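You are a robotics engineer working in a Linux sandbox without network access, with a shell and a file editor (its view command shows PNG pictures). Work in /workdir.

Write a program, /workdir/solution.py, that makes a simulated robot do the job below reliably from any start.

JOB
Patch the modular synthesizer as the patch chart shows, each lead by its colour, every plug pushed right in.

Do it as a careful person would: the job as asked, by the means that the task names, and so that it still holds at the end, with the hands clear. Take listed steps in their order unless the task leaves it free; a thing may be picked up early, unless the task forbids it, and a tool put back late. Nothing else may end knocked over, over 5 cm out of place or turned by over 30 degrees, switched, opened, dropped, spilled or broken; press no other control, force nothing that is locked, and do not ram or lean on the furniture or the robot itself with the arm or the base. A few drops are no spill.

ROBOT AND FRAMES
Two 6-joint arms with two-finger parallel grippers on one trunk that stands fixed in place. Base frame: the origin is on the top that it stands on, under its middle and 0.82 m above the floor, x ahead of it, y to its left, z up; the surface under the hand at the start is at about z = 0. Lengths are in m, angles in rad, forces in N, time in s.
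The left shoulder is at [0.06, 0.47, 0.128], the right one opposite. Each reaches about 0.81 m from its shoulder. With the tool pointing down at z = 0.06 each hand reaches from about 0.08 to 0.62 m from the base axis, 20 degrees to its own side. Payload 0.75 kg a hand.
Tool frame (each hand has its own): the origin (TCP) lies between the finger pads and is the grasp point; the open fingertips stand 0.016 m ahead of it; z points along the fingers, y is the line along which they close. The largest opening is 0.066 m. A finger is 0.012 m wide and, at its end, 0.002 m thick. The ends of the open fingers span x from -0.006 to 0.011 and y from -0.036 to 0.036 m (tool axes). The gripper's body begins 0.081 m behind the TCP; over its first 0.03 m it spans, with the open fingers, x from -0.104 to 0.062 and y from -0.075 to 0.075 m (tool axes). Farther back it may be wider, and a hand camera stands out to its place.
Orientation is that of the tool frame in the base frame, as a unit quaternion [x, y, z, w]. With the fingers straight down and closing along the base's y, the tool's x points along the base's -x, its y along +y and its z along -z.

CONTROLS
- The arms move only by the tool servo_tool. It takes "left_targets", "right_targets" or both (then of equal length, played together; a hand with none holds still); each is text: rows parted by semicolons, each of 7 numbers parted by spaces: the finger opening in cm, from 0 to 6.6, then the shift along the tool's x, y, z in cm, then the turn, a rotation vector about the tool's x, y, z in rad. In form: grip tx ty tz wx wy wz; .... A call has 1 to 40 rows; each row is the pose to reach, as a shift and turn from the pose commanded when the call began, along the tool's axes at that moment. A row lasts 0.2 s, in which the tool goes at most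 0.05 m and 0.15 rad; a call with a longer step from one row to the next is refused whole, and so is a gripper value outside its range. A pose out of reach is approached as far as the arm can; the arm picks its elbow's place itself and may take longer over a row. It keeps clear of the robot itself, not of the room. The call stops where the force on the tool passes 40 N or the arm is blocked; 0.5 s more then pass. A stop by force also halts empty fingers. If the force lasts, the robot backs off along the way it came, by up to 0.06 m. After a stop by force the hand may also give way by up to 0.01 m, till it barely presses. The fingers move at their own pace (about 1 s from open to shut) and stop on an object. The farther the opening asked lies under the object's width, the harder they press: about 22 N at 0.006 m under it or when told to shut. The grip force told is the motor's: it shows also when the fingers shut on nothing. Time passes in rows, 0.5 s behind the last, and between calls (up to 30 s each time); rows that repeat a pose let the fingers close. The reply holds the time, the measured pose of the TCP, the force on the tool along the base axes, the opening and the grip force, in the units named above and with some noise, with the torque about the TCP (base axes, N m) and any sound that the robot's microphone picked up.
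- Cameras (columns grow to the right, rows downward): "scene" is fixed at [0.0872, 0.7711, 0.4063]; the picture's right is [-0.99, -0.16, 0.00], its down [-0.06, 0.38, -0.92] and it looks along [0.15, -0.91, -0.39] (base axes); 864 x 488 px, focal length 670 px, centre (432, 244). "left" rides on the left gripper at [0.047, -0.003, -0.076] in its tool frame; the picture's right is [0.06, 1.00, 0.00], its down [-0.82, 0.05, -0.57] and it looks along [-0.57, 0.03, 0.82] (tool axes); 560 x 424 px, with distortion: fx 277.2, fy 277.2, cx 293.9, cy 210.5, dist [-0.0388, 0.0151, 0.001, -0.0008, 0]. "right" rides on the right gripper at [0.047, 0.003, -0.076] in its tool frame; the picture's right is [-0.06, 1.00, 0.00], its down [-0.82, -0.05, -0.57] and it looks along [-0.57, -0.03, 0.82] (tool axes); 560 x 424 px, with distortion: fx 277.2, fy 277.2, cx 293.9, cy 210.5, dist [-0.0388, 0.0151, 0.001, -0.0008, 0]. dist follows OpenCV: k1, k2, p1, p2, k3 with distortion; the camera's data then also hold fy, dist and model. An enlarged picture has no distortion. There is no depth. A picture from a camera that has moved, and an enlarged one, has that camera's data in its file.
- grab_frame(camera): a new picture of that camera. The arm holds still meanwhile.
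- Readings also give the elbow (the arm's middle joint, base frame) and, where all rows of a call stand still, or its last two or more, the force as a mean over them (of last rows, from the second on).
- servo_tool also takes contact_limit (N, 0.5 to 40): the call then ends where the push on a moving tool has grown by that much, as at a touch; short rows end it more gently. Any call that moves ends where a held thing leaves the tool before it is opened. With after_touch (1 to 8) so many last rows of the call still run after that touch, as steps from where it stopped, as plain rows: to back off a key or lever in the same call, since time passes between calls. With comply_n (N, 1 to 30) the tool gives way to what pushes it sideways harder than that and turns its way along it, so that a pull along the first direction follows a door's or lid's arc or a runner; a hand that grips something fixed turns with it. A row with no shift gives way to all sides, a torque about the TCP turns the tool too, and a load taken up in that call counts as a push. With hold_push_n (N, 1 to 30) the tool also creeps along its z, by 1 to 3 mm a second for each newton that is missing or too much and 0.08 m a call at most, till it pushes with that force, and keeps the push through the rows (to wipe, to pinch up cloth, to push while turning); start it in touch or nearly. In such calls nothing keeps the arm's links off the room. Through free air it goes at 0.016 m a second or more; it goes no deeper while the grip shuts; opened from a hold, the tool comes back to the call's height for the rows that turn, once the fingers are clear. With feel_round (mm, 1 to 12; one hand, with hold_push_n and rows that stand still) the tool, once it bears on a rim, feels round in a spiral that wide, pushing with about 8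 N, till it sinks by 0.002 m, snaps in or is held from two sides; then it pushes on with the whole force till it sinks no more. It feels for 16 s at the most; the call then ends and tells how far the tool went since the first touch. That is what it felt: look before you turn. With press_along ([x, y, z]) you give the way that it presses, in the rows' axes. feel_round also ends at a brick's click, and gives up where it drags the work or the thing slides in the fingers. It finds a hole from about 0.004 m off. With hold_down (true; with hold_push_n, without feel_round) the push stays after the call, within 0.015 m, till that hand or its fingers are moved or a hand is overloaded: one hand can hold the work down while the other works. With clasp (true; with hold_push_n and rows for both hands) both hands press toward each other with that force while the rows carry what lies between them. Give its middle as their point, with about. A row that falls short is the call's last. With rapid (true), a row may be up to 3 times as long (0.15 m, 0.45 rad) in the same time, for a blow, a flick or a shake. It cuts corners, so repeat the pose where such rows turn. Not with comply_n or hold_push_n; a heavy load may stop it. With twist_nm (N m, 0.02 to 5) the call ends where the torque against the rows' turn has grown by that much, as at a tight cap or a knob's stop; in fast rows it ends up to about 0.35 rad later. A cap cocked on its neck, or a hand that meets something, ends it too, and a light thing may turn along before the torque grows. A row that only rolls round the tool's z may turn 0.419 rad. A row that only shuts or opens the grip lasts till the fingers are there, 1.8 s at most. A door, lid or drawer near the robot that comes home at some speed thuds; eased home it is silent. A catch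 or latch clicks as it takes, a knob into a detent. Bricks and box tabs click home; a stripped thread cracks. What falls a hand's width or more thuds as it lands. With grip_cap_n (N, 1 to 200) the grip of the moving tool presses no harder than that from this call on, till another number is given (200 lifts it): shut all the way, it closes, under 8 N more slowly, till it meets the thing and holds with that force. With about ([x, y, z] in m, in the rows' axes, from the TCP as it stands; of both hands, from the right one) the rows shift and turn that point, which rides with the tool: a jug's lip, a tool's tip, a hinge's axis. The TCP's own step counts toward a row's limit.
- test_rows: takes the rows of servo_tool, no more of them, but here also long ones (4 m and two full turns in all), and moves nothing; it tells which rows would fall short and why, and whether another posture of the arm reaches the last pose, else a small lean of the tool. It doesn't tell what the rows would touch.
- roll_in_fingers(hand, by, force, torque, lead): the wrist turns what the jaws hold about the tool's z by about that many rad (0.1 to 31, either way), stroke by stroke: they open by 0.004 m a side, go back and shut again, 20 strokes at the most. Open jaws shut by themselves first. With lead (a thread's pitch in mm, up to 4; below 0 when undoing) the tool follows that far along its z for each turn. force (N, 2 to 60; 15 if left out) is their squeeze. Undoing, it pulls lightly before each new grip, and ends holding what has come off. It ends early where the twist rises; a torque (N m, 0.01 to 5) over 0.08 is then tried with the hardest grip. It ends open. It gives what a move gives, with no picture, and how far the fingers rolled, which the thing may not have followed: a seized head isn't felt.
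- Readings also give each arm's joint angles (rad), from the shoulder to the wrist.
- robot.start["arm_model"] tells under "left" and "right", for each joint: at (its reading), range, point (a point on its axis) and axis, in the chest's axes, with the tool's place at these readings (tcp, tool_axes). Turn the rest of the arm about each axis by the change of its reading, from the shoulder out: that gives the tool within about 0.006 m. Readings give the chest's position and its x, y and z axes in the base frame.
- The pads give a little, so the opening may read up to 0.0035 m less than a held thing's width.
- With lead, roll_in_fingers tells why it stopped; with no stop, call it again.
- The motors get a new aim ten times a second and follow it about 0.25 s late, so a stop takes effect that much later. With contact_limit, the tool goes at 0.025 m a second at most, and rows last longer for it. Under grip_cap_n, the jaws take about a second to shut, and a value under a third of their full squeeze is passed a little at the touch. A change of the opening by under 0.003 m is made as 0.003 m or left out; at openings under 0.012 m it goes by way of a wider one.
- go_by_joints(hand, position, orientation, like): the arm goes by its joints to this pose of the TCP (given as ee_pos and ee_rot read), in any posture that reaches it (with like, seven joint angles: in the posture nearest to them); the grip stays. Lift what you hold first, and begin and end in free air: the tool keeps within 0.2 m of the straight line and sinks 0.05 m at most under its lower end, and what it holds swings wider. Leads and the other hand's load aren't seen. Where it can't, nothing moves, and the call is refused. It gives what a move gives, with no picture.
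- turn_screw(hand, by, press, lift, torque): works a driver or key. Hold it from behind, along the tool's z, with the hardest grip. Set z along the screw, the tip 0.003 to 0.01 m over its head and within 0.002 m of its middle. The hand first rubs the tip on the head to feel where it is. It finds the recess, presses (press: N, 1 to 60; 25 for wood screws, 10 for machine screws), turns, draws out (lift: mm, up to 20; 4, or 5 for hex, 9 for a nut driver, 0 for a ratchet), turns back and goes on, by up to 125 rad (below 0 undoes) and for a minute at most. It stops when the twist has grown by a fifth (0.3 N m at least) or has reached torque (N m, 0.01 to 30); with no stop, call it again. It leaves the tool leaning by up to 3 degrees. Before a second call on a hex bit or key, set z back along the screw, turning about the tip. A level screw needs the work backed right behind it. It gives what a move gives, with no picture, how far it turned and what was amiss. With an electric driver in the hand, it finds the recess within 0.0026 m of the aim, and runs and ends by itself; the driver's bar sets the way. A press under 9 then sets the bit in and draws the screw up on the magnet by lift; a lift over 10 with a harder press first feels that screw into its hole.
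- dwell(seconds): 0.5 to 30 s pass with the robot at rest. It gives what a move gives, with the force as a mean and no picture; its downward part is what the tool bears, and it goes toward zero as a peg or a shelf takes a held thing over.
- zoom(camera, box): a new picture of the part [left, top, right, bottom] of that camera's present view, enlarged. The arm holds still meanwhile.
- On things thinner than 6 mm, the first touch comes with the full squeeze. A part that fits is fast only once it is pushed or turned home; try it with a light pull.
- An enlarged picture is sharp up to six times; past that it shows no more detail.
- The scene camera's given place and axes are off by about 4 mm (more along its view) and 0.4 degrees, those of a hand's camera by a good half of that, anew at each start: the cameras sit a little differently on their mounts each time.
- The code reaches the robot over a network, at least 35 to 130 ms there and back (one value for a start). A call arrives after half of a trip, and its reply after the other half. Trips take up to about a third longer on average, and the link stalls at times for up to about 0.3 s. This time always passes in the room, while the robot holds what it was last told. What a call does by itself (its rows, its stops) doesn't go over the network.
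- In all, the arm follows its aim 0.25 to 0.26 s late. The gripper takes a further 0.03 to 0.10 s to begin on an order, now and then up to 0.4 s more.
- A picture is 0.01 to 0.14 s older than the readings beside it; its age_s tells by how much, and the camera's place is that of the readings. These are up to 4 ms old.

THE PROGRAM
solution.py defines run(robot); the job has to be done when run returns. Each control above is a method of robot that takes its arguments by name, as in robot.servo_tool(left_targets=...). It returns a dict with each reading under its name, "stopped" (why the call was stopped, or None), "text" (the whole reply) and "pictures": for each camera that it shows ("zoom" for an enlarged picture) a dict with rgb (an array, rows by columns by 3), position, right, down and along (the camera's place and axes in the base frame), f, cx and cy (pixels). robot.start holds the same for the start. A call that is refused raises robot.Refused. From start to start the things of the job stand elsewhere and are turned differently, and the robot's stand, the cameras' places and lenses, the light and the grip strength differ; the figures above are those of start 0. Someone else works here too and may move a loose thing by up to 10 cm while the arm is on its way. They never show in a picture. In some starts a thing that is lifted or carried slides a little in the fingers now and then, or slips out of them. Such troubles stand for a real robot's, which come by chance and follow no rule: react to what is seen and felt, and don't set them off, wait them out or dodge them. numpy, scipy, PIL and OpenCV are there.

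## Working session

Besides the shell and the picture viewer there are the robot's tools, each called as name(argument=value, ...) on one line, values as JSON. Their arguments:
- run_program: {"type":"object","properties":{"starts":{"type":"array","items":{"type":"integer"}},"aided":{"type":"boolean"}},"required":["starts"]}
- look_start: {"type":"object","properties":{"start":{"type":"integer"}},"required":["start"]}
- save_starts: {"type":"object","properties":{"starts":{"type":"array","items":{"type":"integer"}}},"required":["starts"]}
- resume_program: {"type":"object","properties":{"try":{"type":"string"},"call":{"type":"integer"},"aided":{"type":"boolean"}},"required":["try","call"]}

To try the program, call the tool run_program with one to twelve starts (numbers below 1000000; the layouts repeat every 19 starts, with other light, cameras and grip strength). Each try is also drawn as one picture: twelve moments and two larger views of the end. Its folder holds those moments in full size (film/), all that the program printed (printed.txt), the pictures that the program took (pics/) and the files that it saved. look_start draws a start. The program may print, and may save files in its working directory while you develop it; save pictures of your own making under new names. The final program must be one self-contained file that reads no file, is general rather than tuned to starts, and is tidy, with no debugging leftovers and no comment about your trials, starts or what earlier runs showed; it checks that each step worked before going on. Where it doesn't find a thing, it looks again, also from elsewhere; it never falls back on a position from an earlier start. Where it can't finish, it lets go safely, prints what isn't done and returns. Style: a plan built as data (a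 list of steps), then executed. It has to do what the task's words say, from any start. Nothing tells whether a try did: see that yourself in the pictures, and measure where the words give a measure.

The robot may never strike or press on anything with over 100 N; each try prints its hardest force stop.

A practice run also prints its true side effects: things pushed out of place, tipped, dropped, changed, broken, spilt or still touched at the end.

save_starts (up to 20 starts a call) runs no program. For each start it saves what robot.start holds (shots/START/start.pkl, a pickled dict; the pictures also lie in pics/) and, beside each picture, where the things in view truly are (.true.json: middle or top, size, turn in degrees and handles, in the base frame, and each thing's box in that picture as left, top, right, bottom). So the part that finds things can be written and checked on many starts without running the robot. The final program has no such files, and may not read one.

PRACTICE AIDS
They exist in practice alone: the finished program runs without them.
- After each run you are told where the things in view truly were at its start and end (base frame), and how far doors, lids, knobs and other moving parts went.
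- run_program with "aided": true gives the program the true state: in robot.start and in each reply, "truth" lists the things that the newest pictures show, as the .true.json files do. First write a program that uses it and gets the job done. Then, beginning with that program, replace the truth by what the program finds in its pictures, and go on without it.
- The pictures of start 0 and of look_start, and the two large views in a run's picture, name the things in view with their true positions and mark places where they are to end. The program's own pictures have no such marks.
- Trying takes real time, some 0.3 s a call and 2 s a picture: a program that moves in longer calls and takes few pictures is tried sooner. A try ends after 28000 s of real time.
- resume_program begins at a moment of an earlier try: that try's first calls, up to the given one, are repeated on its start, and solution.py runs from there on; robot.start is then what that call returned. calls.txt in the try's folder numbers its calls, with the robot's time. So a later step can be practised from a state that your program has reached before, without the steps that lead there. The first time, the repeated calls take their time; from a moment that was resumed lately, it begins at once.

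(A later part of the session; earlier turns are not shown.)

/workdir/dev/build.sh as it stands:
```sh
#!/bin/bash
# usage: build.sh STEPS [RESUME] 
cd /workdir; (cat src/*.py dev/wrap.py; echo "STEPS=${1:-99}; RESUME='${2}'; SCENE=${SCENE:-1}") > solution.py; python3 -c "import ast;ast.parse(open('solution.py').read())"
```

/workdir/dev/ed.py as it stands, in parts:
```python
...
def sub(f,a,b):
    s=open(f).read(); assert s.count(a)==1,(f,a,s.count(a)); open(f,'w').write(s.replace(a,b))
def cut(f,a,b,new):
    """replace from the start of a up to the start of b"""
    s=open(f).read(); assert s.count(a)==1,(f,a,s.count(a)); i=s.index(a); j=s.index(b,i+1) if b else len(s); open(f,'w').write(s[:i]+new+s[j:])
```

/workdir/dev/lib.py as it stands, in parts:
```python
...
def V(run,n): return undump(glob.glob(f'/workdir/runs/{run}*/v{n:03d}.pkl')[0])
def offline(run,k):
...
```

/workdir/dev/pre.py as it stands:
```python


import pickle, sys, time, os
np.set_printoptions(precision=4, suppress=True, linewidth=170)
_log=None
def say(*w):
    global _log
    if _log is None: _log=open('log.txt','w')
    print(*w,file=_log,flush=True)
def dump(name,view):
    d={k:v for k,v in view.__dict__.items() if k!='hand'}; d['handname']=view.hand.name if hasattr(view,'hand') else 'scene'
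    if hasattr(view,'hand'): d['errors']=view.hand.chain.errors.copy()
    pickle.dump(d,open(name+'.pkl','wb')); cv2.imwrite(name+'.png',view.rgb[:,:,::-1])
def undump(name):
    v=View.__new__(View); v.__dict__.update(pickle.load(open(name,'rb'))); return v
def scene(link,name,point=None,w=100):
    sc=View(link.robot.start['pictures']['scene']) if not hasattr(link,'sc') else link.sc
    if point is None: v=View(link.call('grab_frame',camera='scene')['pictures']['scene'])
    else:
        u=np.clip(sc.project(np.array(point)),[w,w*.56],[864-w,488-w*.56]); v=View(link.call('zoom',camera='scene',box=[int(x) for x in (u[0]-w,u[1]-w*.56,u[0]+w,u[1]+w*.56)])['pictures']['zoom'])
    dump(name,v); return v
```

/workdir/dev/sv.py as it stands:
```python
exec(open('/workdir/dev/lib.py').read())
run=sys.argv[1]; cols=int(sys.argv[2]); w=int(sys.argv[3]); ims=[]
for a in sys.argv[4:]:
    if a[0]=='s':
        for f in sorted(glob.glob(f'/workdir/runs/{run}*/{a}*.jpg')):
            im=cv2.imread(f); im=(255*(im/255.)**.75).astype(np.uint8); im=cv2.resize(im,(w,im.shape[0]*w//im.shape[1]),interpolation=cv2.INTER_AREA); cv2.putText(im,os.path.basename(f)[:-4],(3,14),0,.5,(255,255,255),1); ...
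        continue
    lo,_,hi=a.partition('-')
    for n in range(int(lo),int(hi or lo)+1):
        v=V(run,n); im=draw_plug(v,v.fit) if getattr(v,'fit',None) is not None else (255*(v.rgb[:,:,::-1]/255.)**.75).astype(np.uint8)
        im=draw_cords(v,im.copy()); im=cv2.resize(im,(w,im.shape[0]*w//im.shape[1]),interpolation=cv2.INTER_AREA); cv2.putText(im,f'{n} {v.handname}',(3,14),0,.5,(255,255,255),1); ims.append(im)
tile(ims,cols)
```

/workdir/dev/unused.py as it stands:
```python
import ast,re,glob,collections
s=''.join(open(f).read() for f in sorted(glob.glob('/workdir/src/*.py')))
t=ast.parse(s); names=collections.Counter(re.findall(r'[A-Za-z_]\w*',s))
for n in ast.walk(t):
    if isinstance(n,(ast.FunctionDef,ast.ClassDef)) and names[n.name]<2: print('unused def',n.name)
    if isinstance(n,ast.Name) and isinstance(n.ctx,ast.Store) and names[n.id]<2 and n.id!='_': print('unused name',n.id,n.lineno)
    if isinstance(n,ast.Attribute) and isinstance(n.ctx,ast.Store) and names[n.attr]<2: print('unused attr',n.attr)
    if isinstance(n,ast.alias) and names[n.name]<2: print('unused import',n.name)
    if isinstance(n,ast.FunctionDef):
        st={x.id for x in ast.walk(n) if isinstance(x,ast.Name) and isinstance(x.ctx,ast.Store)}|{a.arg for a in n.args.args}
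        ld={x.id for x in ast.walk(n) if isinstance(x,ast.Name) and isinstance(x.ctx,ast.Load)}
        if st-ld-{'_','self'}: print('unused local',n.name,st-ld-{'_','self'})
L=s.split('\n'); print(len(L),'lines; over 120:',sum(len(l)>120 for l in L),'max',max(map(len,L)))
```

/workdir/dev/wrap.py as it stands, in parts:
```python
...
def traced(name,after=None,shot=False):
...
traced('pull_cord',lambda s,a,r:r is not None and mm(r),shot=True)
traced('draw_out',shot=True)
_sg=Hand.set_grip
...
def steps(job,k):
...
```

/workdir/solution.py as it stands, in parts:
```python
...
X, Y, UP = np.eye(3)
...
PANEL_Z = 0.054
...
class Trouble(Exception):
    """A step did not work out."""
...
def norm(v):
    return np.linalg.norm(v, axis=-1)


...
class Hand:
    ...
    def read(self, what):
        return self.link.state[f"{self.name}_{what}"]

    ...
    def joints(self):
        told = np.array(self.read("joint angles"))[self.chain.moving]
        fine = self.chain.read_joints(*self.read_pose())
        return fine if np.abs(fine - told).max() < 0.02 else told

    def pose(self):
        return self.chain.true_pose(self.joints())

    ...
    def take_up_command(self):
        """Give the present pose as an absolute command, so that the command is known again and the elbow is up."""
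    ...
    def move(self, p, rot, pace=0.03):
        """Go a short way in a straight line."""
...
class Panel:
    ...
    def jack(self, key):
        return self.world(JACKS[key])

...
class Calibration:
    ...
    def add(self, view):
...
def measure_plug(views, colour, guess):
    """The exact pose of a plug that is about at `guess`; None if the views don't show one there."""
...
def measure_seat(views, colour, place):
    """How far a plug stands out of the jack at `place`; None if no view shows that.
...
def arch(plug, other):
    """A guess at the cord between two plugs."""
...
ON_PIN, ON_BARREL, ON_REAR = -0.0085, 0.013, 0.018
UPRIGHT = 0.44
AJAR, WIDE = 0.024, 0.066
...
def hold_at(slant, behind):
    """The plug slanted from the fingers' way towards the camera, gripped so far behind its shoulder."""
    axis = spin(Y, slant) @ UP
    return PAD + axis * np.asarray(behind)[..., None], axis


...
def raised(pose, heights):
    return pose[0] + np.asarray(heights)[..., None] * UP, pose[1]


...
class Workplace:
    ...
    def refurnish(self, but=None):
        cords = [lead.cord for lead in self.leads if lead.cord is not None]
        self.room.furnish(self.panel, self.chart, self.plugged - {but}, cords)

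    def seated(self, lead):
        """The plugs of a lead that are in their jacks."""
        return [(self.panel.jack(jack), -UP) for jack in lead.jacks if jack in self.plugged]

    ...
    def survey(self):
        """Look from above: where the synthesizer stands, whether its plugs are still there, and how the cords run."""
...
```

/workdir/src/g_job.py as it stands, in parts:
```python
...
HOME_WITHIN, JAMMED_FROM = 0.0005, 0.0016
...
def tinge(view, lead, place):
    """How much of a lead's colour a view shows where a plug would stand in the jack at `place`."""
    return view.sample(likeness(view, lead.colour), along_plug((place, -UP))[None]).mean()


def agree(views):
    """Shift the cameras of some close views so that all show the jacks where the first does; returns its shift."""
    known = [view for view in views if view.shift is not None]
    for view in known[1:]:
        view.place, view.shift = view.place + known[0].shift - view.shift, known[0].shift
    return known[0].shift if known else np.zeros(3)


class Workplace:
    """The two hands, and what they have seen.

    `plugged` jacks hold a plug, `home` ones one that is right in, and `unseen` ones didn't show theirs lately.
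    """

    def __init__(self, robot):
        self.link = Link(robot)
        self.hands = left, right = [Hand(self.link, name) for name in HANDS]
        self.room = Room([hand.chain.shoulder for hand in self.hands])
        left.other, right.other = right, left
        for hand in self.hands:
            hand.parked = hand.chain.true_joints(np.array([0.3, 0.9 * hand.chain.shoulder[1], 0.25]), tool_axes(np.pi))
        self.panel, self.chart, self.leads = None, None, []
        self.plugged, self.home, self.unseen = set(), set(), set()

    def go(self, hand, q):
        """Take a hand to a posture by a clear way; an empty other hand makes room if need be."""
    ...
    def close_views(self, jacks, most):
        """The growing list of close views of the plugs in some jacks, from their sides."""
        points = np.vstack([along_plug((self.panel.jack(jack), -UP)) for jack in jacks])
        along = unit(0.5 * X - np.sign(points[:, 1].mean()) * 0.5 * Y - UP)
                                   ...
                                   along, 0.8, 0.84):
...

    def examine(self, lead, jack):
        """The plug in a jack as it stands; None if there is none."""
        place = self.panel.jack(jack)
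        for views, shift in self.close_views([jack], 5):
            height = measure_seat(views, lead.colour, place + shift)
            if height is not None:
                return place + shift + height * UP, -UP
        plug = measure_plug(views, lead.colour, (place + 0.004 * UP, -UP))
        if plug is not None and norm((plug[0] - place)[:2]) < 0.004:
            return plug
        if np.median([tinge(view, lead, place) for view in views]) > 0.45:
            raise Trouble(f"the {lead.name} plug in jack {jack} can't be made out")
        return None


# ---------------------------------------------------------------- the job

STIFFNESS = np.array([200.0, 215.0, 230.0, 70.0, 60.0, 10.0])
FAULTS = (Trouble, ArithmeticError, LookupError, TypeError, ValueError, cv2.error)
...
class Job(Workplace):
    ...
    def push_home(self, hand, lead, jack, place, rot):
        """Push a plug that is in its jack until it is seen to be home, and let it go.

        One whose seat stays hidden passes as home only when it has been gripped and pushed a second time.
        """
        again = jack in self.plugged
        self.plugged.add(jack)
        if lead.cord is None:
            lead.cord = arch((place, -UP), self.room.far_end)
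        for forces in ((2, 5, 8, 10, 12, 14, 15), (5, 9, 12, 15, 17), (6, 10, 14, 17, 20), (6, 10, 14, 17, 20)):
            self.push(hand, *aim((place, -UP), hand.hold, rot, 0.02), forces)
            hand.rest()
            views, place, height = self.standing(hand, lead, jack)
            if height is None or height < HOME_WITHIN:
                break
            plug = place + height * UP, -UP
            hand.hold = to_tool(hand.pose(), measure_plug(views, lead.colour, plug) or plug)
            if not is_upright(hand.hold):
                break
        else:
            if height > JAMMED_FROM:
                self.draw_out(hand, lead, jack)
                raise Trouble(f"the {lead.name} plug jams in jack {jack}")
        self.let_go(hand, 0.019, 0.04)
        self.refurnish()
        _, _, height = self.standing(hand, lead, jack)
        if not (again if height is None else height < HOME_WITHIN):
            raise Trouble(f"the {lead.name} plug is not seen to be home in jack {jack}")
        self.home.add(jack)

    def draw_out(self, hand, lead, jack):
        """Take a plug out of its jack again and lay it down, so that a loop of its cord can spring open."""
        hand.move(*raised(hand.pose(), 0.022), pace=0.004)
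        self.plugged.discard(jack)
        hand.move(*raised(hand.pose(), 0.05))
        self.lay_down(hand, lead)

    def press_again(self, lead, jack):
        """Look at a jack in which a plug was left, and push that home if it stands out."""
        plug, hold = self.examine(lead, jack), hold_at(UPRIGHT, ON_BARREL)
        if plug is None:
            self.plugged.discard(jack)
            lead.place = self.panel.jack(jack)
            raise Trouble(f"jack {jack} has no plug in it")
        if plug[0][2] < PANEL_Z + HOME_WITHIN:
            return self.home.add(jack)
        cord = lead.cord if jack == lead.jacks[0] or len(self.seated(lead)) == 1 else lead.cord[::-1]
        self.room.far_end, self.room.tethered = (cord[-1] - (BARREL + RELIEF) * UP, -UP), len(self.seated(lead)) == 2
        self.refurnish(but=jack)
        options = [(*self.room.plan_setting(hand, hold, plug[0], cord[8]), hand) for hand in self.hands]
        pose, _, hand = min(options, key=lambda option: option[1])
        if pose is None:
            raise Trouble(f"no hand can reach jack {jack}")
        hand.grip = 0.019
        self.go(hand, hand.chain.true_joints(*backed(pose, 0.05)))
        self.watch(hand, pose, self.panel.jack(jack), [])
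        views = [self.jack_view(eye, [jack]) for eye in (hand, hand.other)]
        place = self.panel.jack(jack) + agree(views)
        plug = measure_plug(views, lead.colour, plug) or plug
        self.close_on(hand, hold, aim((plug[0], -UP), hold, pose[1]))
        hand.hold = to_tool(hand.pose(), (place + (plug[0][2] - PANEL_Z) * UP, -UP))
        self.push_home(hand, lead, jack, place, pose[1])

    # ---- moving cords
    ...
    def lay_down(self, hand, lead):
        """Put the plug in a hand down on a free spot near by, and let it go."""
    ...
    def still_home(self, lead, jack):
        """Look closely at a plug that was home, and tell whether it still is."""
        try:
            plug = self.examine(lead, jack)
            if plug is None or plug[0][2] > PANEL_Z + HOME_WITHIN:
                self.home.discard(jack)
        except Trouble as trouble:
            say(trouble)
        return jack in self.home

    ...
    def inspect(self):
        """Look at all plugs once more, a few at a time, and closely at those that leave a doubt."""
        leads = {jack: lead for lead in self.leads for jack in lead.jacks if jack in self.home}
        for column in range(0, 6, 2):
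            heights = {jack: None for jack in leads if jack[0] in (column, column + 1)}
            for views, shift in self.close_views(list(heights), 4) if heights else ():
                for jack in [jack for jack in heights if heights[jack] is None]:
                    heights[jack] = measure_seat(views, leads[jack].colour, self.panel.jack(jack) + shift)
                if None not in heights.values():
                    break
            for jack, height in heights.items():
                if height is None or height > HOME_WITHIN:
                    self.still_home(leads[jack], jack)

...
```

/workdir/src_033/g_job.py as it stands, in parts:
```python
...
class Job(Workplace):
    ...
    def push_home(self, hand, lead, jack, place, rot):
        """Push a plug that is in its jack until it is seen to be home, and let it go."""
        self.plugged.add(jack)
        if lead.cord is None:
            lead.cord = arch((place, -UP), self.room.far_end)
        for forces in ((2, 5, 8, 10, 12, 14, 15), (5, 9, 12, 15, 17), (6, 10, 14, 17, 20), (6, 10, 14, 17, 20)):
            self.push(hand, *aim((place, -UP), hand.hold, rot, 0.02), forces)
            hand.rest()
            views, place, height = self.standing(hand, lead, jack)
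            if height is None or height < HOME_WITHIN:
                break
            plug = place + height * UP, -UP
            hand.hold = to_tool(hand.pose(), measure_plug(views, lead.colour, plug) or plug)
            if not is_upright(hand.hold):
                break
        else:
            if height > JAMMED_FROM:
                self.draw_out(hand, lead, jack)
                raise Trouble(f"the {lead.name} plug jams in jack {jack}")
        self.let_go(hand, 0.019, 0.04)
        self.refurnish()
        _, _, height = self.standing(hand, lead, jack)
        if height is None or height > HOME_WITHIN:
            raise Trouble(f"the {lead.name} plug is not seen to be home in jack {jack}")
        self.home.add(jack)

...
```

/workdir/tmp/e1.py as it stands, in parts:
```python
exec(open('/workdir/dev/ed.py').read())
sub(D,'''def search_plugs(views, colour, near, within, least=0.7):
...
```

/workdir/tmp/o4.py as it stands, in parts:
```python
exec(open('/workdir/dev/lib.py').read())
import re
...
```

```bash
cd /workdir; cp solution.py src_044/solution_plain_045.py; python3 - <<'E'
exec(open('/workdir/dev/ed.py').read())
sub(G,'''    `plugged` jacks hold a plug, `home` ones one that is right in, and `unseen` ones didn't show theirs lately.
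''','''    `plugged` jacks hold a plug, `home` ones one that is right in, and `unseen` ones didn't show theirs lately.
    `pushed_twice` are those whose plug has been gripped and pushed a second time.
''')
sub(G,"self.plugged, self.home, self.unseen = set(), set(), set()","self.plugged, self.home, self.unseen, self.pushed_twice = set(), set(), set(), set()")
cut(G,"    def examine(self, lead, jack):","\n\n# ---------------------------------------------------------------- the job",'''    def examine(self, lead, jack):
        """The plug in a jack as it stands (None if there is none), and whether it is home.

        One whose seat stays hidden is measured roughly, and has the benefit of the doubt once it was pushed twice.
        """
        place = self.panel.jack(jack)
        for views, shift in self.close_views([jack], 5):
            height = measure_seat(views, lead.colour, place + shift)
            if height is not None:
                return (place + shift + height * UP, -UP), height < HOME_WITHIN
        plug = measure_plug(views, lead.colour, (place + 0.004 * UP, -UP))
        if plug is not None and norm((plug[0] - place)[:2]) < 0.004:
            return plug, plug[0][2] - PANEL_Z < (JAMMED_FROM if jack in self.pushed_twice else HOME_WITHIN)
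        if np.median([tinge(view, lead, place) for view in views]) > 0.45:
            raise Trouble(f"the {lead.name} plug in jack {jack} can't be made out")
        return None, False
''')
sub(G,'''        """Push a plug that is in its jack until it is seen to be home, and let it go.

        One whose seat stays hidden passes as home only when it has been gripped and pushed a second time.
        """
        again = jack in self.plugged
        self.plugged.add(jack)
''','''        """Push a plug that is in its jack until it is seen to be home, and let it go."""
        self.plugged.add(jack)
''')
sub(G,'''                self.draw_out(hand, lead, jack)
                raise Trouble(f"the {lead.name} plug jams in jack {jack}")
''','''                self.give_up_jammed(hand, lead, jack)
''')
sub(G,"        if not (again if height is None else height < HOME_WITHIN):\n","        if height is None or height > HOME_WITHIN:\n")
cut(G,"    def draw_out(self, hand, lead, jack):","        cord = lead.cord if jack == lead.jacks[0]",'''    def give_up_jammed(self, hand, lead, jack):
        """Take a jammed plug out of its jack and lay it down, so that a loop of its cord can spring open."""
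        hand.balked.append(hand.joints())
        hand.move(*raised(hand.pose(), 0.022), pace=0.004)
        self.vacate(jack)
        hand.move(*raised(hand.pose(), 0.05))
        self.lay_down(hand, lead)
        raise Trouble(f"the {lead.name} plug jams in jack {jack}")

    def vacate(self, jack):
        self.plugged.discard(jack)
        self.pushed_twice.discard(jack)

    def press_again(self, lead, jack):
        """Look at a jack in which a plug was left.  One that stands out is pushed home, or else drawn out."""
        (plug, home), hold = self.examine(lead, jack), hold_at(UPRIGHT, ON_BARREL)
        if plug is None:
            self.vacate(jack)
            lead.place = self.panel.jack(jack)
            raise Trouble(f"jack {jack} has no plug in it")
        if home:
            return self.home.add(jack)
        jammed = jack in self.pushed_twice and plug[0][2] - PANEL_Z > JAMMED_FROM
''')
sub(G,'''        self.push_home(hand, lead, jack, place, pose[1])
''','''        if jammed:
            self.give_up_jammed(hand, lead, jack)
        self.pushed_twice.add(jack)
        self.push_home(hand, lead, jack, place, pose[1])
''')
sub(G,'''            plug = self.examine(lead, jack)
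            if plug is None or plug[0][2] > PANEL_Z + HOME_WITHIN:
                self.home.discard(jack)
''','''            if not self.examine(lead, jack)[1]:
                self.home.discard(jack)
''')
sub(W,"traced('draw_out',shot=True)","traced('give_up_jammed')")
E
sed -n 505,585p src/g_job.py; awk 'length>120' src/*.py; python3 dev/unused.py
```

```text
                break

    def standing(self, hand, lead, jack):
        """Both cameras' views of a plug in its jack, the jack's place in them, and how far the plug stands out."""
        views = [self.jack_view(eye, [jack]) for eye in (hand, hand.other)]
        place = self.panel.jack(jack) + agree(views)
        return views, place, measure_seat(views, lead.colour, place)

    def push_home(self, hand, lead, jack, place, rot):
        """Push a plug that is in its jack until it is seen to be home, and let it go."""
        self.plugged.add(jack)
        if lead.cord is None:
            lead.cord = arch((place, -UP), self.room.far_end)
        for forces in ((2, 5, 8, 10, 12, 14, 15), (5, 9, 12, 15, 17), (6, 10, 14, 17, 20), (6, 10, 14, 17, 20)):
            self.push(hand, *aim((place, -UP), hand.hold, rot, 0.02), forces)
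            hand.rest()
            views, place, height = self.standing(hand, lead, jack)
            if height is None or height < HOME_WITHIN:
                break
            plug = place + height * UP, -UP
            hand.hold = to_tool(hand.pose(), measure_plug(views, lead.colour, plug) or plug)
            if not is_upright(hand.hold):
                break
        else:
            if height > JAMMED_FROM:
                self.give_up_jammed(hand, lead, jack)
        self.let_go(hand, 0.019, 0.04)
        self.refurnish()
        _, _, height = self.standing(hand, lead, jack)
        if height is None or height > HOME_WITHIN:
            raise Trouble(f"the {lead.name} plug is not seen to be home in jack {jack}")
        self.home.add(jack)

    def give_up_jammed(self, hand, lead, jack):
        """Take a jammed plug out of its jack and lay it down, so that a loop of its cord can spring open."""
        hand.balked.append(hand.joints())
        hand.move(*raised(hand.pose(), 0.022), pace=0.004)
        self.vacate(jack)
        hand.move(*raised(hand.pose(), 0.05))
        self.lay_down(hand, lead)
        raise Trouble(f"the {lead.name} plug jams in jack {jack}")

    def vacate(self, jack):
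        self.plugged.discard(jack)
        self.pushed_twice.discard(jack)

    def press_again(self, lead, jack):
        """Look at a jack in which a plug was left.  One that stands out is pushed home, or else drawn out."""
        (plug, home), hold = self.examine(lead, jack), hold_at(UPRIGHT, ON_BARREL)
        if plug is None:
            self.vacate(jack)
            lead.place = self.panel.jack(jack)
            raise Trouble(f"jack {jack} has no plug in it")
        if home:
            return self.home.add(jack)
        jammed = jack in self.pushed_twice and plug[0][2] - PANEL_Z > JAMMED_FROM
        cord = lead.cord if jack == lead.jacks[0] or len(self.seated(lead)) == 1 else lead.cord[::-1]
        self.room.far_end, self.room.tethered = (cord[-1] - (BARREL + RELIEF) * UP, -UP), len(self.seated(lead)) == 2
        self.refurnish(but=jack)
        options = [(*self.room.plan_setting(hand, hold, plug[0], cord[8]), hand) for hand in self.hands]
        pose, _, hand = min(options, key=lambda option: option[1])
        if pose is None:
            raise Trouble(f"no hand can reach jack {jack}")
        hand.grip = 0.019
        self.go(hand, hand.chain.true_joints(*backed(pose, 0.05)))
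        self.watch(hand, pose, self.panel.jack(jack), [])
        views = [self.jack_view(eye, [jack]) for eye in (hand, hand.other)]
        place = self.panel.jack(jack) + agree(views)
        plug = measure_plug(views, lead.colour, plug) or plug
        self.close_on(hand, hold, aim((plug[0], -UP), hold, pose[1]))
        hand.hold = to_tool(hand.pose(), (place + (plug[0][2] - PANEL_Z) * UP, -UP))
        if jammed:
            self.give_up_jammed(hand, lead, jack)
        self.pushed_twice.add(jack)
        self.push_home(hand, lead, jack, place, pose[1])

    # ---- moving cords

    def pull_cord(self, cord, pulls, anchor):
        """Take a cord with the hand that can best do one of the pulls; returns where it was left, or None.

unused import numpy
2447 lines; over 120: 0 max 120
```

```bash
cd /workdir; SCENE=0 dev/build.sh 0; tail -1 solution.py; sed -n 1528,1531p runs/045_start59/calls.txt
```

```text
STEPS=0; RESUME=''; SCENE=0
1528 2516.8 s servo_tool
1529 2516.8 s grab_frame
1530 2524.4 s servo_tool
1531 2525.2 s servo_tool
```

run_program(starts=[59])

```text
start 59: the program ran to its end; ended at 128 s after 78 calls; force stops 0; side effects: none; picture: runs/046_start59/film.png
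truly, at the start (base frame, m): red patch lead middle [0.21, 0.31, 0.01]; red plug middle [0.189, 0.216, 0.013], turned 96.0 degrees; red plug middle [0.233, 0.216, 0.013], turned 54.0 degrees; yellow patch lead middle [0.215, -0.287, 0.01]; yellow plug middle [0.192, -0.193, 0.013], turned 108.0 degrees; yellow plug middle [0.236, -0.193, 0.013], turned 129.0 degrees; blue patch lead middle [0.302, 0.311, 0.01]; blue plug middle [0.281, 0.217, 0.013], turned 150.0 degrees; blue plug middle [0.325, 0.217, 0.013], turned 47.0 degrees; green patch lead middle [0.307, -0.286, 0.01]; green plug middle [0.284, -0.192, 0.013], turned 95.0 degrees; green plug middle [0.328, -0.192, 0.013], turned 97.0 degrees; purple patch lead middle [0.394, 0.311, 0.01]; purple plug middle [0.373, 0.217, 0.013], turned 98.0 degrees; purple plug middle [0.417, 0.218, 0.013], turned 138.0 degrees; orange patch lead middle [0.399, -0.285, 0.01]
truly, at the end (base frame, m): red patch lead middle [0.21, 0.31, 0.01]; red plug middle [0.189, 0.216, 0.013], turned 96.0 degrees; yellow patch lead middle [0.215, -0.287, 0.01]; yellow plug middle [0.192, -0.193, 0.013], turned 108.0 degrees; yellow plug middle [0.236, -0.193, 0.013], turned 129.0 degrees; blue patch lead middle [0.302, 0.311, 0.01]; green patch lead middle [0.307, -0.286, 0.01]; green plug middle [0.284, -0.192, 0.013], turned 95.0 degrees; green plug middle [0.328, -0.192, 0.013], turned 97.0 degrees; purple patch lead middle [0.394, 0.311, 0.01]; orange patch lead middle [0.399, -0.285, 0.01]; orange plug middle [0.376, -0.192, 0.013], turned 108.0 degrees; orange plug middle [0.42, -0.191, 0.013], turned 129.0 degrees; modular synthesizer middle [0.29, 0.012, 0.037], turned -90.0 degrees; synthesizer board middle [0.305, 0.012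, 0.004], turned -90.0 degrees; patch chart middle [0.57, -0.002, 0.133], turned -88.0 degrees
```

```bash
cd /workdir; ls runs/046_start59/*.pkl | grep state; SCENE=1 dev/build.sh 99 /workdir/runs/046_start59/state00.pkl; cat >> solution.py <<'E'
def experiment(job):
    job.pushed_twice=set()
    for h in job.hands:
        h.grip=min(round(h.read('width'),3),WIDE); h.take_up_command()
    job.plugged={j for l in job.leads for j in l.jacks}; job.home=job.plugged-{(2,1)}
    for l in job.leads: l.loose=[]; l.cord=arch(*job.seated(l))
    job.refurnish(); job.survey()
    steps(job,20)
E
```

```text
runs/046_start59/state00.pkl
```

resume_program(try="045_start59", call=1529)

```text
start 59: the program ran to its end; ended at 3007 s after 277 calls; force stops 0; side effects: none; picture: runs/047_start59/film.png
truly, at the start (base frame, m): red patch lead middle [0.21, 0.31, 0.01]; red plug middle [0.189, 0.216, 0.013], turned 96.0 degrees; red plug middle [0.233, 0.216, 0.013], turned 54.0 degrees; yellow patch lead middle [0.215, -0.287, 0.01]; yellow plug middle [0.192, -0.193, 0.013], turned 108.0 degrees; yellow plug middle [0.236, -0.193, 0.013], turned 129.0 degrees; blue patch lead middle [0.302, 0.311, 0.01]; blue plug middle [0.281, 0.217, 0.013], turned 150.0 degrees; blue plug middle [0.325, 0.217, 0.013], turned 47.0 degrees; green patch lead middle [0.307, -0.286, 0.01]; green plug middle [0.284, -0.192, 0.013], turned 95.0 degrees; green plug middle [0.328, -0.192, 0.013], turned 97.0 degrees; purple patch lead middle [0.394, 0.311, 0.01]; purple plug middle [0.373, 0.217, 0.013], turned 98.0 degrees; purple plug middle [0.417, 0.218, 0.013], turned 138.0 degrees; orange patch lead middle [0.399, -0.285, 0.01]
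truly, at the end (base frame, m): red patch lead middle [0.353, 0.096, 0.099]; red plug middle [0.302, 0.084, 0.064], turned 179.0 degrees; red plug middle [0.302, 0.132, 0.064], turned 81.0 degrees; yellow patch lead middle [0.327, 0.096, 0.113]; yellow plug middle [0.268, 0.132, 0.064], turned 42.0 degrees; yellow plug middle [0.303, 0.036, 0.064], turned -44.0 degrees; blue patch lead middle [0.304, 0.059, 0.106]; blue plug middle [0.303, -0.012, 0.064], turned -165.0 degrees; blue plug middle [0.234, 0.084, 0.064], turned -148.0 degrees; green patch lead middle [0.294, -0.015, 0.104]; green plug middle [0.27, -0.108, 0.064], turned -101.0 degrees; green plug middle [0.269, 0.036, 0.064], turned -159.0 degrees; purple patch lead middle [0.315, -0.043, 0.09]; purple plug middle [0.27, -0.06, 0.064], turned 147.0 degrees; purple plug middle [0.269, -0.012, 0.064], turned 172.0 degrees; orange patch lead middle [0.273, -0.038, 0.093]
green lead, jack (2, 1): the green plug is not seen to be home in jack (2, 1); trying again
green lead, jack (2, 1): the green plug jams in jack (2, 1); trying again
undone []
```

```bash
cd /workdir; cut -c1-170 runs/047_start59/log.txt | grep -v trace | head -90; python3 dev/sv.py 047 3 520 s0 s1
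```

```text
[80 2518s] survey
[89 2531s]  place_panel (True,[288.7,10.7, 4.8])
[95 2547s] STATE 20 call 95
[95 2547s] plug_in green (2,1)
[95 2547s] press_again green (2,1)
[95 2547s] examine green (2,1)
[101 2560s]  seat green [30,31] None
[105 2568s]  seat green [30,31,32] None
[109 2577s]  seat green [30,31,32,33] 2.2
[109 2577s]  route left press_again 28 brush [(27,(1.1))] stretch 0
[117 2596s]  measure [34,35] ([268.2,34.6,55.4],[-0.02,0.,-1. ],'d',[-0.6,0.2,-0.8],[0.65,0.78])
[123 2603s]  miss left [-0.8 -1.4 -0.5] [0.3,-1.0,0.3]
[128 2608s]  grip force 32.4
[128 2608s]  close_on ('left','[ 8.8 0. 23.3][25. 0.]','w',0.0088,'at',[267.1,35.9,79.3],'z',[ 0.33,-0.28,-0.9 ],'err',[ 0.3,0.,-1. ])
[135 2616s]  push ((1.1),[2.6,-3.4,14.7]
[138 2617s]  seat green [36,37] None
[143 2620s]  seat green [38,39] 2.3
[143 2620s] SAY green lead,jack (2,1): the green plug is not seen to be home in jack (2,1); trying again
[143 2620s] recover green (2,1)
[146 2624s] survey
[159 2651s]  place_panel (True,[288.7,10.7, 4.8])
[159 2651s] press_again green (2,1)
[159 2651s] examine green (2,1)
[166 2668s]  seat green [43,44] None
[169 2673s]  seat green [43,44,45] None
[174 2685s]  seat green [43,44,45,46] None
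[178 2693s]  seat green [43,44,45,46,47] 2.0
[185 2708s]  search green [48,49] [[268.0,35.0,52.0],[0.0,0.0,-1.0],0.81)]
[185 2708s]  measure [48,49] ([268.8,34.8,55.8],[-0.02,0.02,-1. ],'d',[ 0.,0.5,-0.2],[0.5,0.62])
[189 2714s]  grip force 32.9
[189 2714s]  close_on ('right','[ 8.8 0. 23.3][25. 0.]','w',0.0086,'at',[267.4,34.2,80.7],'z',[ 0.35,0.24,-0.91],'err',[0.2,0.5,0.2])
[189 2714s] give_up_jammed right green (2,1)
[191 2718s] lay_down right green
[196 2728s] SAY green lead,jack (2,1): the green plug jams in jack (2,1); trying again
[196 2728s] recover green (2,1)
[199 2731s] survey
[214 2768s]  place_panel (True,[288.7,10.7, 4.8])
[214 2768s]  search green [50,51,52] [[542.0,-148.0,144.0],[-0.9,0.1,0.4],0.66),[210.0,-205.0,16.0],[-0.8,0.6,0.0],0.63)]
[214 2768s] pick_up green (2,1)
[214 2768s]  grasp left None {'left': (2.4),'right': (3.9)}
[214 2768s]  grasp right ((5.4),'[-9.7 0. 11.5][-90.  0.]',(0.024)) {'left': (2.4),'right': (3.9)}
[221 2789s]  measure [54,53] ([ 208.7,-202.9, 11.5],[-0.8,0.6,0. ],'d',[-1.1,2.2,-3.9],[1.,1.])
[221 2789s]  grasp left None {'left': (2.4),'right': (3.9)}
[221 2789s]  grasp right ((5.2),'[-9.7 0. 11.5][-90.  0.]',(0.024)) {'left': (2.4),'right': (3.9)}
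[231 2799s]  grip force 33.1
[231 2799s]  close_on ('right','[-9.7 0. 11.5][-90.  0.]','w',0.0088,'at',[ 216.8,-208.4, 24.1],'z',[-0.,0.,-1.],'err',[0.3,0.3,1. ])
[233 2800s] hand_over right green (2,1)
[242 2816s]  measure [55,56] ([295.5,-56.5,206.6],[0.44,0.58,0.68],'d',[ 1.1,-0.4,0.9],[0.71,0.63])
[250 2825s]  miss left [1.2 1. 0.7] [0.5,-2.7,0.6]
[253 2828s]  grip force 33.0
[253 2828s]  close_on ('left','[10.6 0. 15.8][-120.  0.]','w',0.002,'at',[295.9,-43.2,220.7],'z',[ 0.53,-0.62,-0.58],'err',[-0.,0.3,0.1])
[257 2832s] hand_over left green (2,1)
[266 2850s]  measure [57,58] ([276.6, 8.5,292.8],[-0.04,0.99,-0.15],'d',[ 0.4,-0.8,0.9],[0.93,0.82])
[273 2858s]  grip force 33.2
[273 2858s]  close_on ('right','[ 8.8 0. 23.3][25. 0.]','w',0.0088,'at',[278.4,-15.1,298.5],'z',[-0.2,0.83,-0.53],'err',[-0.,0.6,0.1])
[277 2861s] set_plug right green (2,1)
[288 2880s]  measure [60,61] ([269.5,34.8,72.9],[-0.02,-0.02,-1. ],'d',[ 1.4,0.1,-0.4],[0.9,0.85])
[288 2880s]  pin [60,61] True dtip [0.1 0.1 0. ] [0.9 0.8] [0.7 1. ] shift [[-0.9,-0.5],[-0.9,-0.5]]
[288 2880s]  sight_pin ('right','[ 7.9 -0.6 24.1][26. -0.]')
[293 2888s]  sink [268.3 34.9 56.9] [268.7 34.5 51.4]
[295 2891s]  push ((5.8),[-0.2,-0.7,6.6]
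[295 2891s]  enter (True,(5.8),[-0.2,-0.7,6.6],'x',[-0.78,-0.45,-0.43])
[298 2894s]  push ((-0.0),[2.2,3.3,11.1]
[301 2895s]  seat green [62,63] -0.4
[306 2899s]  seat green [64,65] -0.3
[307 2899s] survey
[307 2899s]  route right survey 27 brush [(0,(2.5)),(1,(1.5)),(2,(1.2))] stretch 0
[319 2925s]  place_panel (True,[288.7,10.7, 4.8])
[327 2945s] tidy
[327 2945s] inspect
[335 2964s]  seat red [71,72] 0.0
[335 2964s]  seat red [71,72] -0.2
[335 2964s]  seat yellow [71,72] -0.4
[335 2964s]  seat blue [71,72] 0.1
[342 2978s]  seat yellow [73,74] -0.2
[342 2978s]  seat blue [73,74] -0.4
[342 2978s]  seat green [73,74] -0.2
[342 2978s]  seat purple [73,74] -0.3
[342 2978s]  seat orange [73,74] -0.9
[349 2991s]  seat green [75,76] -0.2
[349 2991s]  seat purple [75,76] -0.3
[349 2991s]  seat orange [75,76] 0.0
[355 3006s] STATE 22 call 355
```

View /workdir/tmp/m.png

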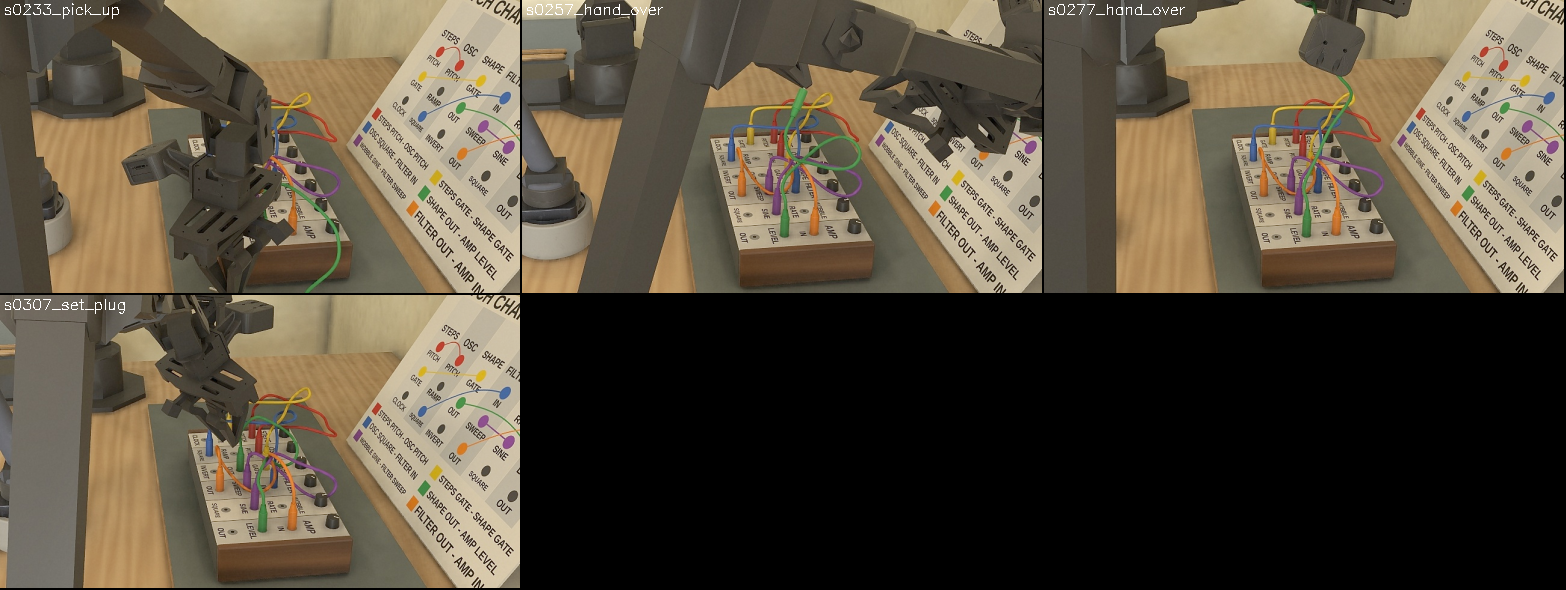

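```bash
cd /workdir; cat dev/lib.py | head -50; cat runs/0{25,26,27,28,29,3?,4?}_*/log.txt 2>/dev/null | grep " seat " | awk '{print $NF}' | grep -v None | python3 -c "
import sys,numpy as np
v=np.array([float(x) for x in sys.stdin]); print(len(v)); 
for a,b in zip([-9,-1,-.5,0,.3,.5,.8,1.1,1.6,2.5,4],[-1,-.5,0,.3,.5,.8,1.1,1.6,2.5,4,20]): print(a,b,((v>=a)&(v<b)).sum())"; grep -A7 "examine" runs/0{3?,4?}_*/log.txt | grep -E "examine|measure|seat" | cut -c1-150 | head -70
```

```text
import glob,os
for _f in sorted(glob.glob('/workdir/src/*.py')): exec(open(_f).read().replace('__name__','"x"'))
exec(open('/workdir/dev/pre.py').read())
say=print
def mm(x): return np.round(np.asarray(x)*1000,1)
def desc(h): return f"{mm(h[0])}{np.round(np.degrees([np.arctan2(h[1][0],h[1][2]),h[1][1]]))}"
def lastrun(): return sorted(glob.glob('/workdir/runs/0*'))[-1]
def rect(v,o,ea,eb,ra,rb,step,tick):
    a=np.arange(ra[0],ra[1],step); b=np.arange(rb[0],rb[1],step)
    im=v.sample(v.rgb,o+a[None,:,None]*ea+b[:,None,None]*eb)[:,:,::-1].copy()
    im=(255*(im/255.)**.6).astype(np.uint8); ov=im.copy()
    for k in range(int(np.ceil(ra[0]/tick)),int(ra[1]/tick)+1):
        x=int(round((k*tick-ra[0])/step)); cv2.line(ov,(x,0),(x,len(b)),(0,255,255) if k==0 else (255,255,0),1); cv2.putText(im,f'{k*tick*1000:.0f}',(x+1,12),0,.35,(0,0,255),1)
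    for k in range(int(np.ceil(rb[0]/tick)),int(rb[1]/tick)+1):
        y=int(round((k*tick-rb[0])/step)); cv2.line(ov,(0,y),(len(a),y),(0,255,255) if k==0 else (255,255,0),1); cv2.putText(im,f'{k*tick*1000:.0f}',(1,y-1),0,.35,(0,0,255),1)
    return cv2.addWeighted(im,.75,ov,.25,0)
def tile(ims,cols,name='/workdir/tmp/m.png'):
    h=max(i.shape[0] for i in ims); w=max(i.shape[1] for i in ims)
    ims=[np.pad(i,((0,h-i.shape[0]+2),(0,w-i.shape[1]+2),(0,0))) for i in ims]
    ims+=[np.zeros_like(ims[0])]*(-len(ims)%cols)
    cv2.imwrite(name,np.vstack([np.hstack(ims[i:i+cols]) for i in range(0,len(ims),cols)]))
def draw_plug(v,plug,im=None,col=(0,255,255)):
    im=(255*(v.rgb[:,:,::-1]/255.)**.7).astype(np.uint8) if im is None else im
    pts,w=outline(plug,v.place); seen=in_sight(v,pts)
    for u,s in zip(v.project(pts),seen): cv2.circle(im,tuple((u*16).astype(int)),20,col if s else (0,0,255),-1,cv2.LINE_AA,4)
    a,b=v.project(np.array([plug[0],plug[0]+PIN*plug[1]])); cv2.line(im,tuple((a*16).astype(int)),tuple((b*16).astype(int)),(0,255,0),1,cv2.LINE_AA,4)
    return im
def white_of(v,P):
    px=[v.sample(v.rgb.astype(np.float32),(P.jack(k)+np.array([[[0,.012,0],[0,-.012,0]]])))[0] for k in P.rings(v)]
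    return np.median(np.vstack(px),0)

def undump(name):
    v=View.__new__(View); v.__dict__.update(pickle.load(open(name,'rb')))
    if v.rgb.ndim<3: v.rgb=cv2.imdecode(v.rgb,1)[:,:,::-1].copy()
    return v
def V(run,n): return undump(glob.glob(f'/workdir/runs/{run}*/v{n:03d}.pkl')[0])
def offline(run,k):
    src=''.join(open(f).read() for f in sorted(glob.glob('/workdir/src/*.py')))
    d,hs,ls,pl,n,_=pickle.load(open(glob.glob(f'/workdir/runs/{run}*/state{k:02d}.pkl')[0],'rb'))
    class R: pass
    r=R(); r.start=d['start0']; job=Job(r); job.__dict__.update(d); job.panel=Panel(*job.panel)
    for h,x in zip(job.hands,hs): h.chain.errors=x.pop('errors'); h.__dict__.update(x)
    job.leads=[Lead(l['colour'],*l['jacks']) for l in ls]
    for a,l in zip(job.leads,ls): a.__dict__.update(l)
    if pl is not None: job.plugged=set(pl)
    if 'readings' in d: job.link.state=d['readings']
    job.refurnish(); return job
def draw_cords(v,im):
    for name,c in getattr(v,'cords',{}).items():
        col=cv2.cvtColor(np.uint8([[[HUES[name]/2,255,150]]]),cv2.COLOR_HSV2BGR)[0,0].tolist()
1375
-9 -1 2
-1 -0.5 66
-0.5 0 950
0 0.3 172
0.3 0.5 48
0.5 0.8 31
0.8 1.1 14
1.1 1.6 20
1.6 2.5 15
2.5 4 33
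4 20 24
runs/030_start8/log.txt:[161 250s] examine blue (1,2)
runs/030_start8/log.txt-[167 263s]  seat blue [39,40] -0.3
runs/030_start8/log.txt-[176 284s]  measure [41,42] ([270.4,-24.9,53.8],[ 0.01,0.02,-1. ],'d',[ 0.,-0.,0.1],[0.97,1. ])
runs/030_start8/log.txt-[189 297s]  seat blue [43,44] -0.6
runs/030_start8/log.txt-[189 297s]  measure [43,44] ([270.,-24.9,53.3],[-0.01,-0.01,-1. ],'d',[-0.4,-0.2,-0.2],[0.66,0.92])
runs/030_start8/log.txt:[508 827s] examine blue (1,2)
runs/030_start8/log.txt-[515 840s]  seat blue [100,101] None
runs/030_start8/log.txt-[519 850s]  seat blue [100,101,102] None
runs/030_start8/log.txt-[523 858s]  seat blue [100,101,102,103] None
runs/030_start8/log.txt-[527 868s]  seat blue [100,101,102,103,104] None
runs/030_start8/log.txt-[527 868s]  measure [100,101,102,103,104] ([277.1,-23.8,53.7],[-0.,0.,-1.],'d',[ 8.,1.9,-4.3],[0.93,0.92,0.73,1.,0.93])
runs/030_start8/log.txt-[534 884s]  seat blue [105,106] None
runs/030_start8/log.txt-[538 892s]  seat blue [105,106,107] None
runs/030_start8/log.txt:[541 898s] examine blue (3,0)
runs/030_start8/log.txt-[549 914s]  seat blue [109,110] None
runs/030_start8/log.txt-[553 924s]  seat blue [109,110,111] None
runs/030_start8/log.txt-[557 933s]  seat blue [109,110,111,112] None
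runs/030_start8/log.txt-[561 942s]  seat blue [109,110,111,112,113] None
runs/030_start8/log.txt-[561 942s]  measure [109,110,111,112,113] ([ 350.3,-116.4, 56. ],[-0.01,0.,-1. ],'d',[15.1,6.6,-2. ],[0.92,0.93,0.85,0.93,0.9 
runs/034_start16/log.txt:[499 788s] examine yellow (2,0)
runs/034_start16/log.txt-[509 811s]  seat yellow [102,103] -0.2
runs/034_start16/log.txt:[1733 2759s] examine orange (3,2)
runs/034_start16/log.txt-[1741 2780s]  seat orange [291,292] 0.1
runs/034_start16/log.txt:[2042 3317s] examine red (0,0)
runs/034_start16/log.txt-[2048 3329s]  seat red [344,345] 0.1
runs/034_start16/log.txt-[2055 3342s]  seat yellow [346,347] -0.7
runs/034_start16/log.txt-[2055 3342s]  seat green [346,347] -0.7
runs/034_start16/log.txt-[2055 3342s]  seat purple [346,347] -0.5
runs/034_start16/log.txt-[2055 3342s]  seat orange [346,347] -0.5
runs/034_start16/log.txt-[2061 3353s]  seat green [348,349] -0.4
runs/034_start16/log.txt-[2061 3353s]  seat purple [348,349] -0.1
runs/034_start16/log.txt:[2061 3353s] examine blue (3,0)
runs/034_start16/log.txt-[2069 3370s]  seat blue [350,351] None
runs/034_start16/log.txt-[2073 3381s]  seat blue [350,351,352] None
runs/034_start16/log.txt-[2077 3389s]  seat blue [350,351,352,353] None
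runs/034_start16/log.txt-[2081 3399s]  seat blue [350,351,352,353,354] None
runs/034_start16/log.txt-[2081 3399s]  measure [350,351,352,353,354] None
runs/034_start16/log.txt:[2326 3892s] examine blue (1,2)
runs/034_start16/log.txt-[2332 3900s]  seat blue [403,404] 1.0
runs/034_start16/log.txt-[2340 3920s]  seat yellow [405,406] -0.6
runs/034_start16/log.txt-[2340 3920s]  seat blue [405,406] -0.5
runs/034_start16/log.txt-[2340 3920s]  seat green [405,406] -0.9
runs/034_start16/log.txt-[2340 3920s]  seat purple [405,406] -0.4
runs/034_start16/log.txt-[2340 3920s]  seat orange [405,406] -0.4
runs/034_start16/log.txt-[2347 3936s]  seat green [407,408] -0.3
runs/034_start16/log.txt:[2347 3936s] examine blue (1,2)
runs/034_start16/log.txt-[2354 3948s]  seat blue [409,410] 1.3
runs/034_start16/log.txt-[2363 3971s]  measure [411,412] ([226.4,21.8,54.1],[-0.,0.01,-1. ],'d',[-0.8,-0.5,-1.1],[0.97,0.97])
runs/034_start16/log.txt-[2376 3984s]  seat blue [413,414] -1.4
runs/034_start16/log.txt-[2381 3988s]  seat blue [415,416] -1.3
runs/034_start18/log.txt:[561 868s] examine yellow (0,1)
runs/034_start18/log.txt-[569 884s]  seat yellow [105,106] 0.3
runs/036_start20/log.txt:[1680 2637s] examine purple (3,1)
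runs/036_start20/log.txt-[1687 2654s]  seat purple [336,337] 0.0
runs/036_start20/log.txt-[1696 2672s]  seat red [338,339] -0.1
runs/036_start20/log.txt-[1696 2672s]  seat red [338,339] -0.2
runs/036_start20/log.txt-[1696 2672s]  seat yellow [338,339] -0.1
runs/036_start20/log.txt-[1696 2672s]  seat blue [338,339] -0.1
runs/036_start20/log.txt-[1702 2682s]  seat yellow [340,341] -0.1
runs/036_start23/log.txt:[1013 1676s] examine red (1,0)
runs/036_start23/log.txt-[1020 1691s]  seat red [185,186] None
runs/036_start23/log.txt-[1024 1698s]  seat red [185,186,187] 0.3
runs/036_start23/log.txt:[1024 1698s] examine orange (5,0)
runs/036_start23/log.txt-[1032 1716s]  seat orange [188,189] None
runs/036_start23/log.txt-[1035 1721s]  seat orange [188,189,190] None
runs/036_start23/log.txt-[1040 1734s]  seat orange [188,189,190,191] None
runs/036_start23/log.txt-[1045 1749s]  seat orange [188,189,190,191,192] None
runs/036_start23/log.txt-[1045 1749s]  measure [188,189,190,191,192] None
runs/036_start23/log.txt:[1045 1749s] examine orange (5,0)
runs/036_start23/log.txt-[1053 1766s]  seat orange [193,194] None
```

```bash
cd /workdir; cat > dev/e40.py <<'E'
exec(open('/workdir/dev/lib.py').read())
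import re
def rough(run,ns,lead,place):
    vs=[V(run,n) for n in ns]; sh=agree(vs)
    p=measure_plug(vs,lead.colour,(place+0.004*UP,-UP))
    return None if p is None or norm((p[0]-place)[:2])>0.004 else round((p[0][2]-PANEL_Z)*1000,1), measure_seat(vs,lead.colour,place+sh)
job=offline('047',20); g=[l for l in job.leads if l.name=='green'][0]
for ns in ([30,31],[30,31,32],[30,31,32,33],[43,44],[43,44,45],[43,44,45,46],[43,44,45,46,47]): print(ns,rough('047',ns,g,job.panel.jack((2,1))))
res=[]
for d in sorted(glob.glob('/workdir/runs/04[14]_*')):
    run=os.path.basename(d); k=max(int(f[-6:-4]) for f in glob.glob(d+'/state*.pkl')); job=offline(run,k)
    t=open(d+'/log.txt').read(); t=t[t.rindex('] inspect'):]
    sets=[]
    for m in re.finditer(r'seat \w+ (\[[\d,]+\])',t):
        ns=eval(m[1])
        if sets and sets[-1][0]==ns[0]: sets[-1]=ns
        else: sets.append(ns)
    for c,ns in zip((0,2,4),sets):
        for l in job.leads:
            for j in l.jacks:
                if j[0] in(c,c+1): res.append(rough(run,ns,l,job.panel.jack(j))[0])
print(len(res),sum(r is None for r in res)); r=np.array([x for x in res if x is not None]); print(np.percentile(r,[0,5,25,50,75,90,95,98,100]))
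E
python3 dev/e40.py
```

```text
[30, 31] (np.float64(1.4), None)
[30, 31, 32] (np.float64(1.5), None)
[30, 31, 32, 33] (np.float64(1.5), np.float64(0.0023289458200089763))
[43, 44] (np.float64(1.8), None)
[43, 44, 45] (np.float64(1.9), None)
[43, 44, 45, 46] (np.float64(1.4), None)
[43, 44, 45, 46, 47] (np.float64(1.5), np.float64(0.0019991800152288075))
144 16
[-0.6 -0.5 -0.4 -0.3 -0.2  0.   0.1  0.2  0.3]
```

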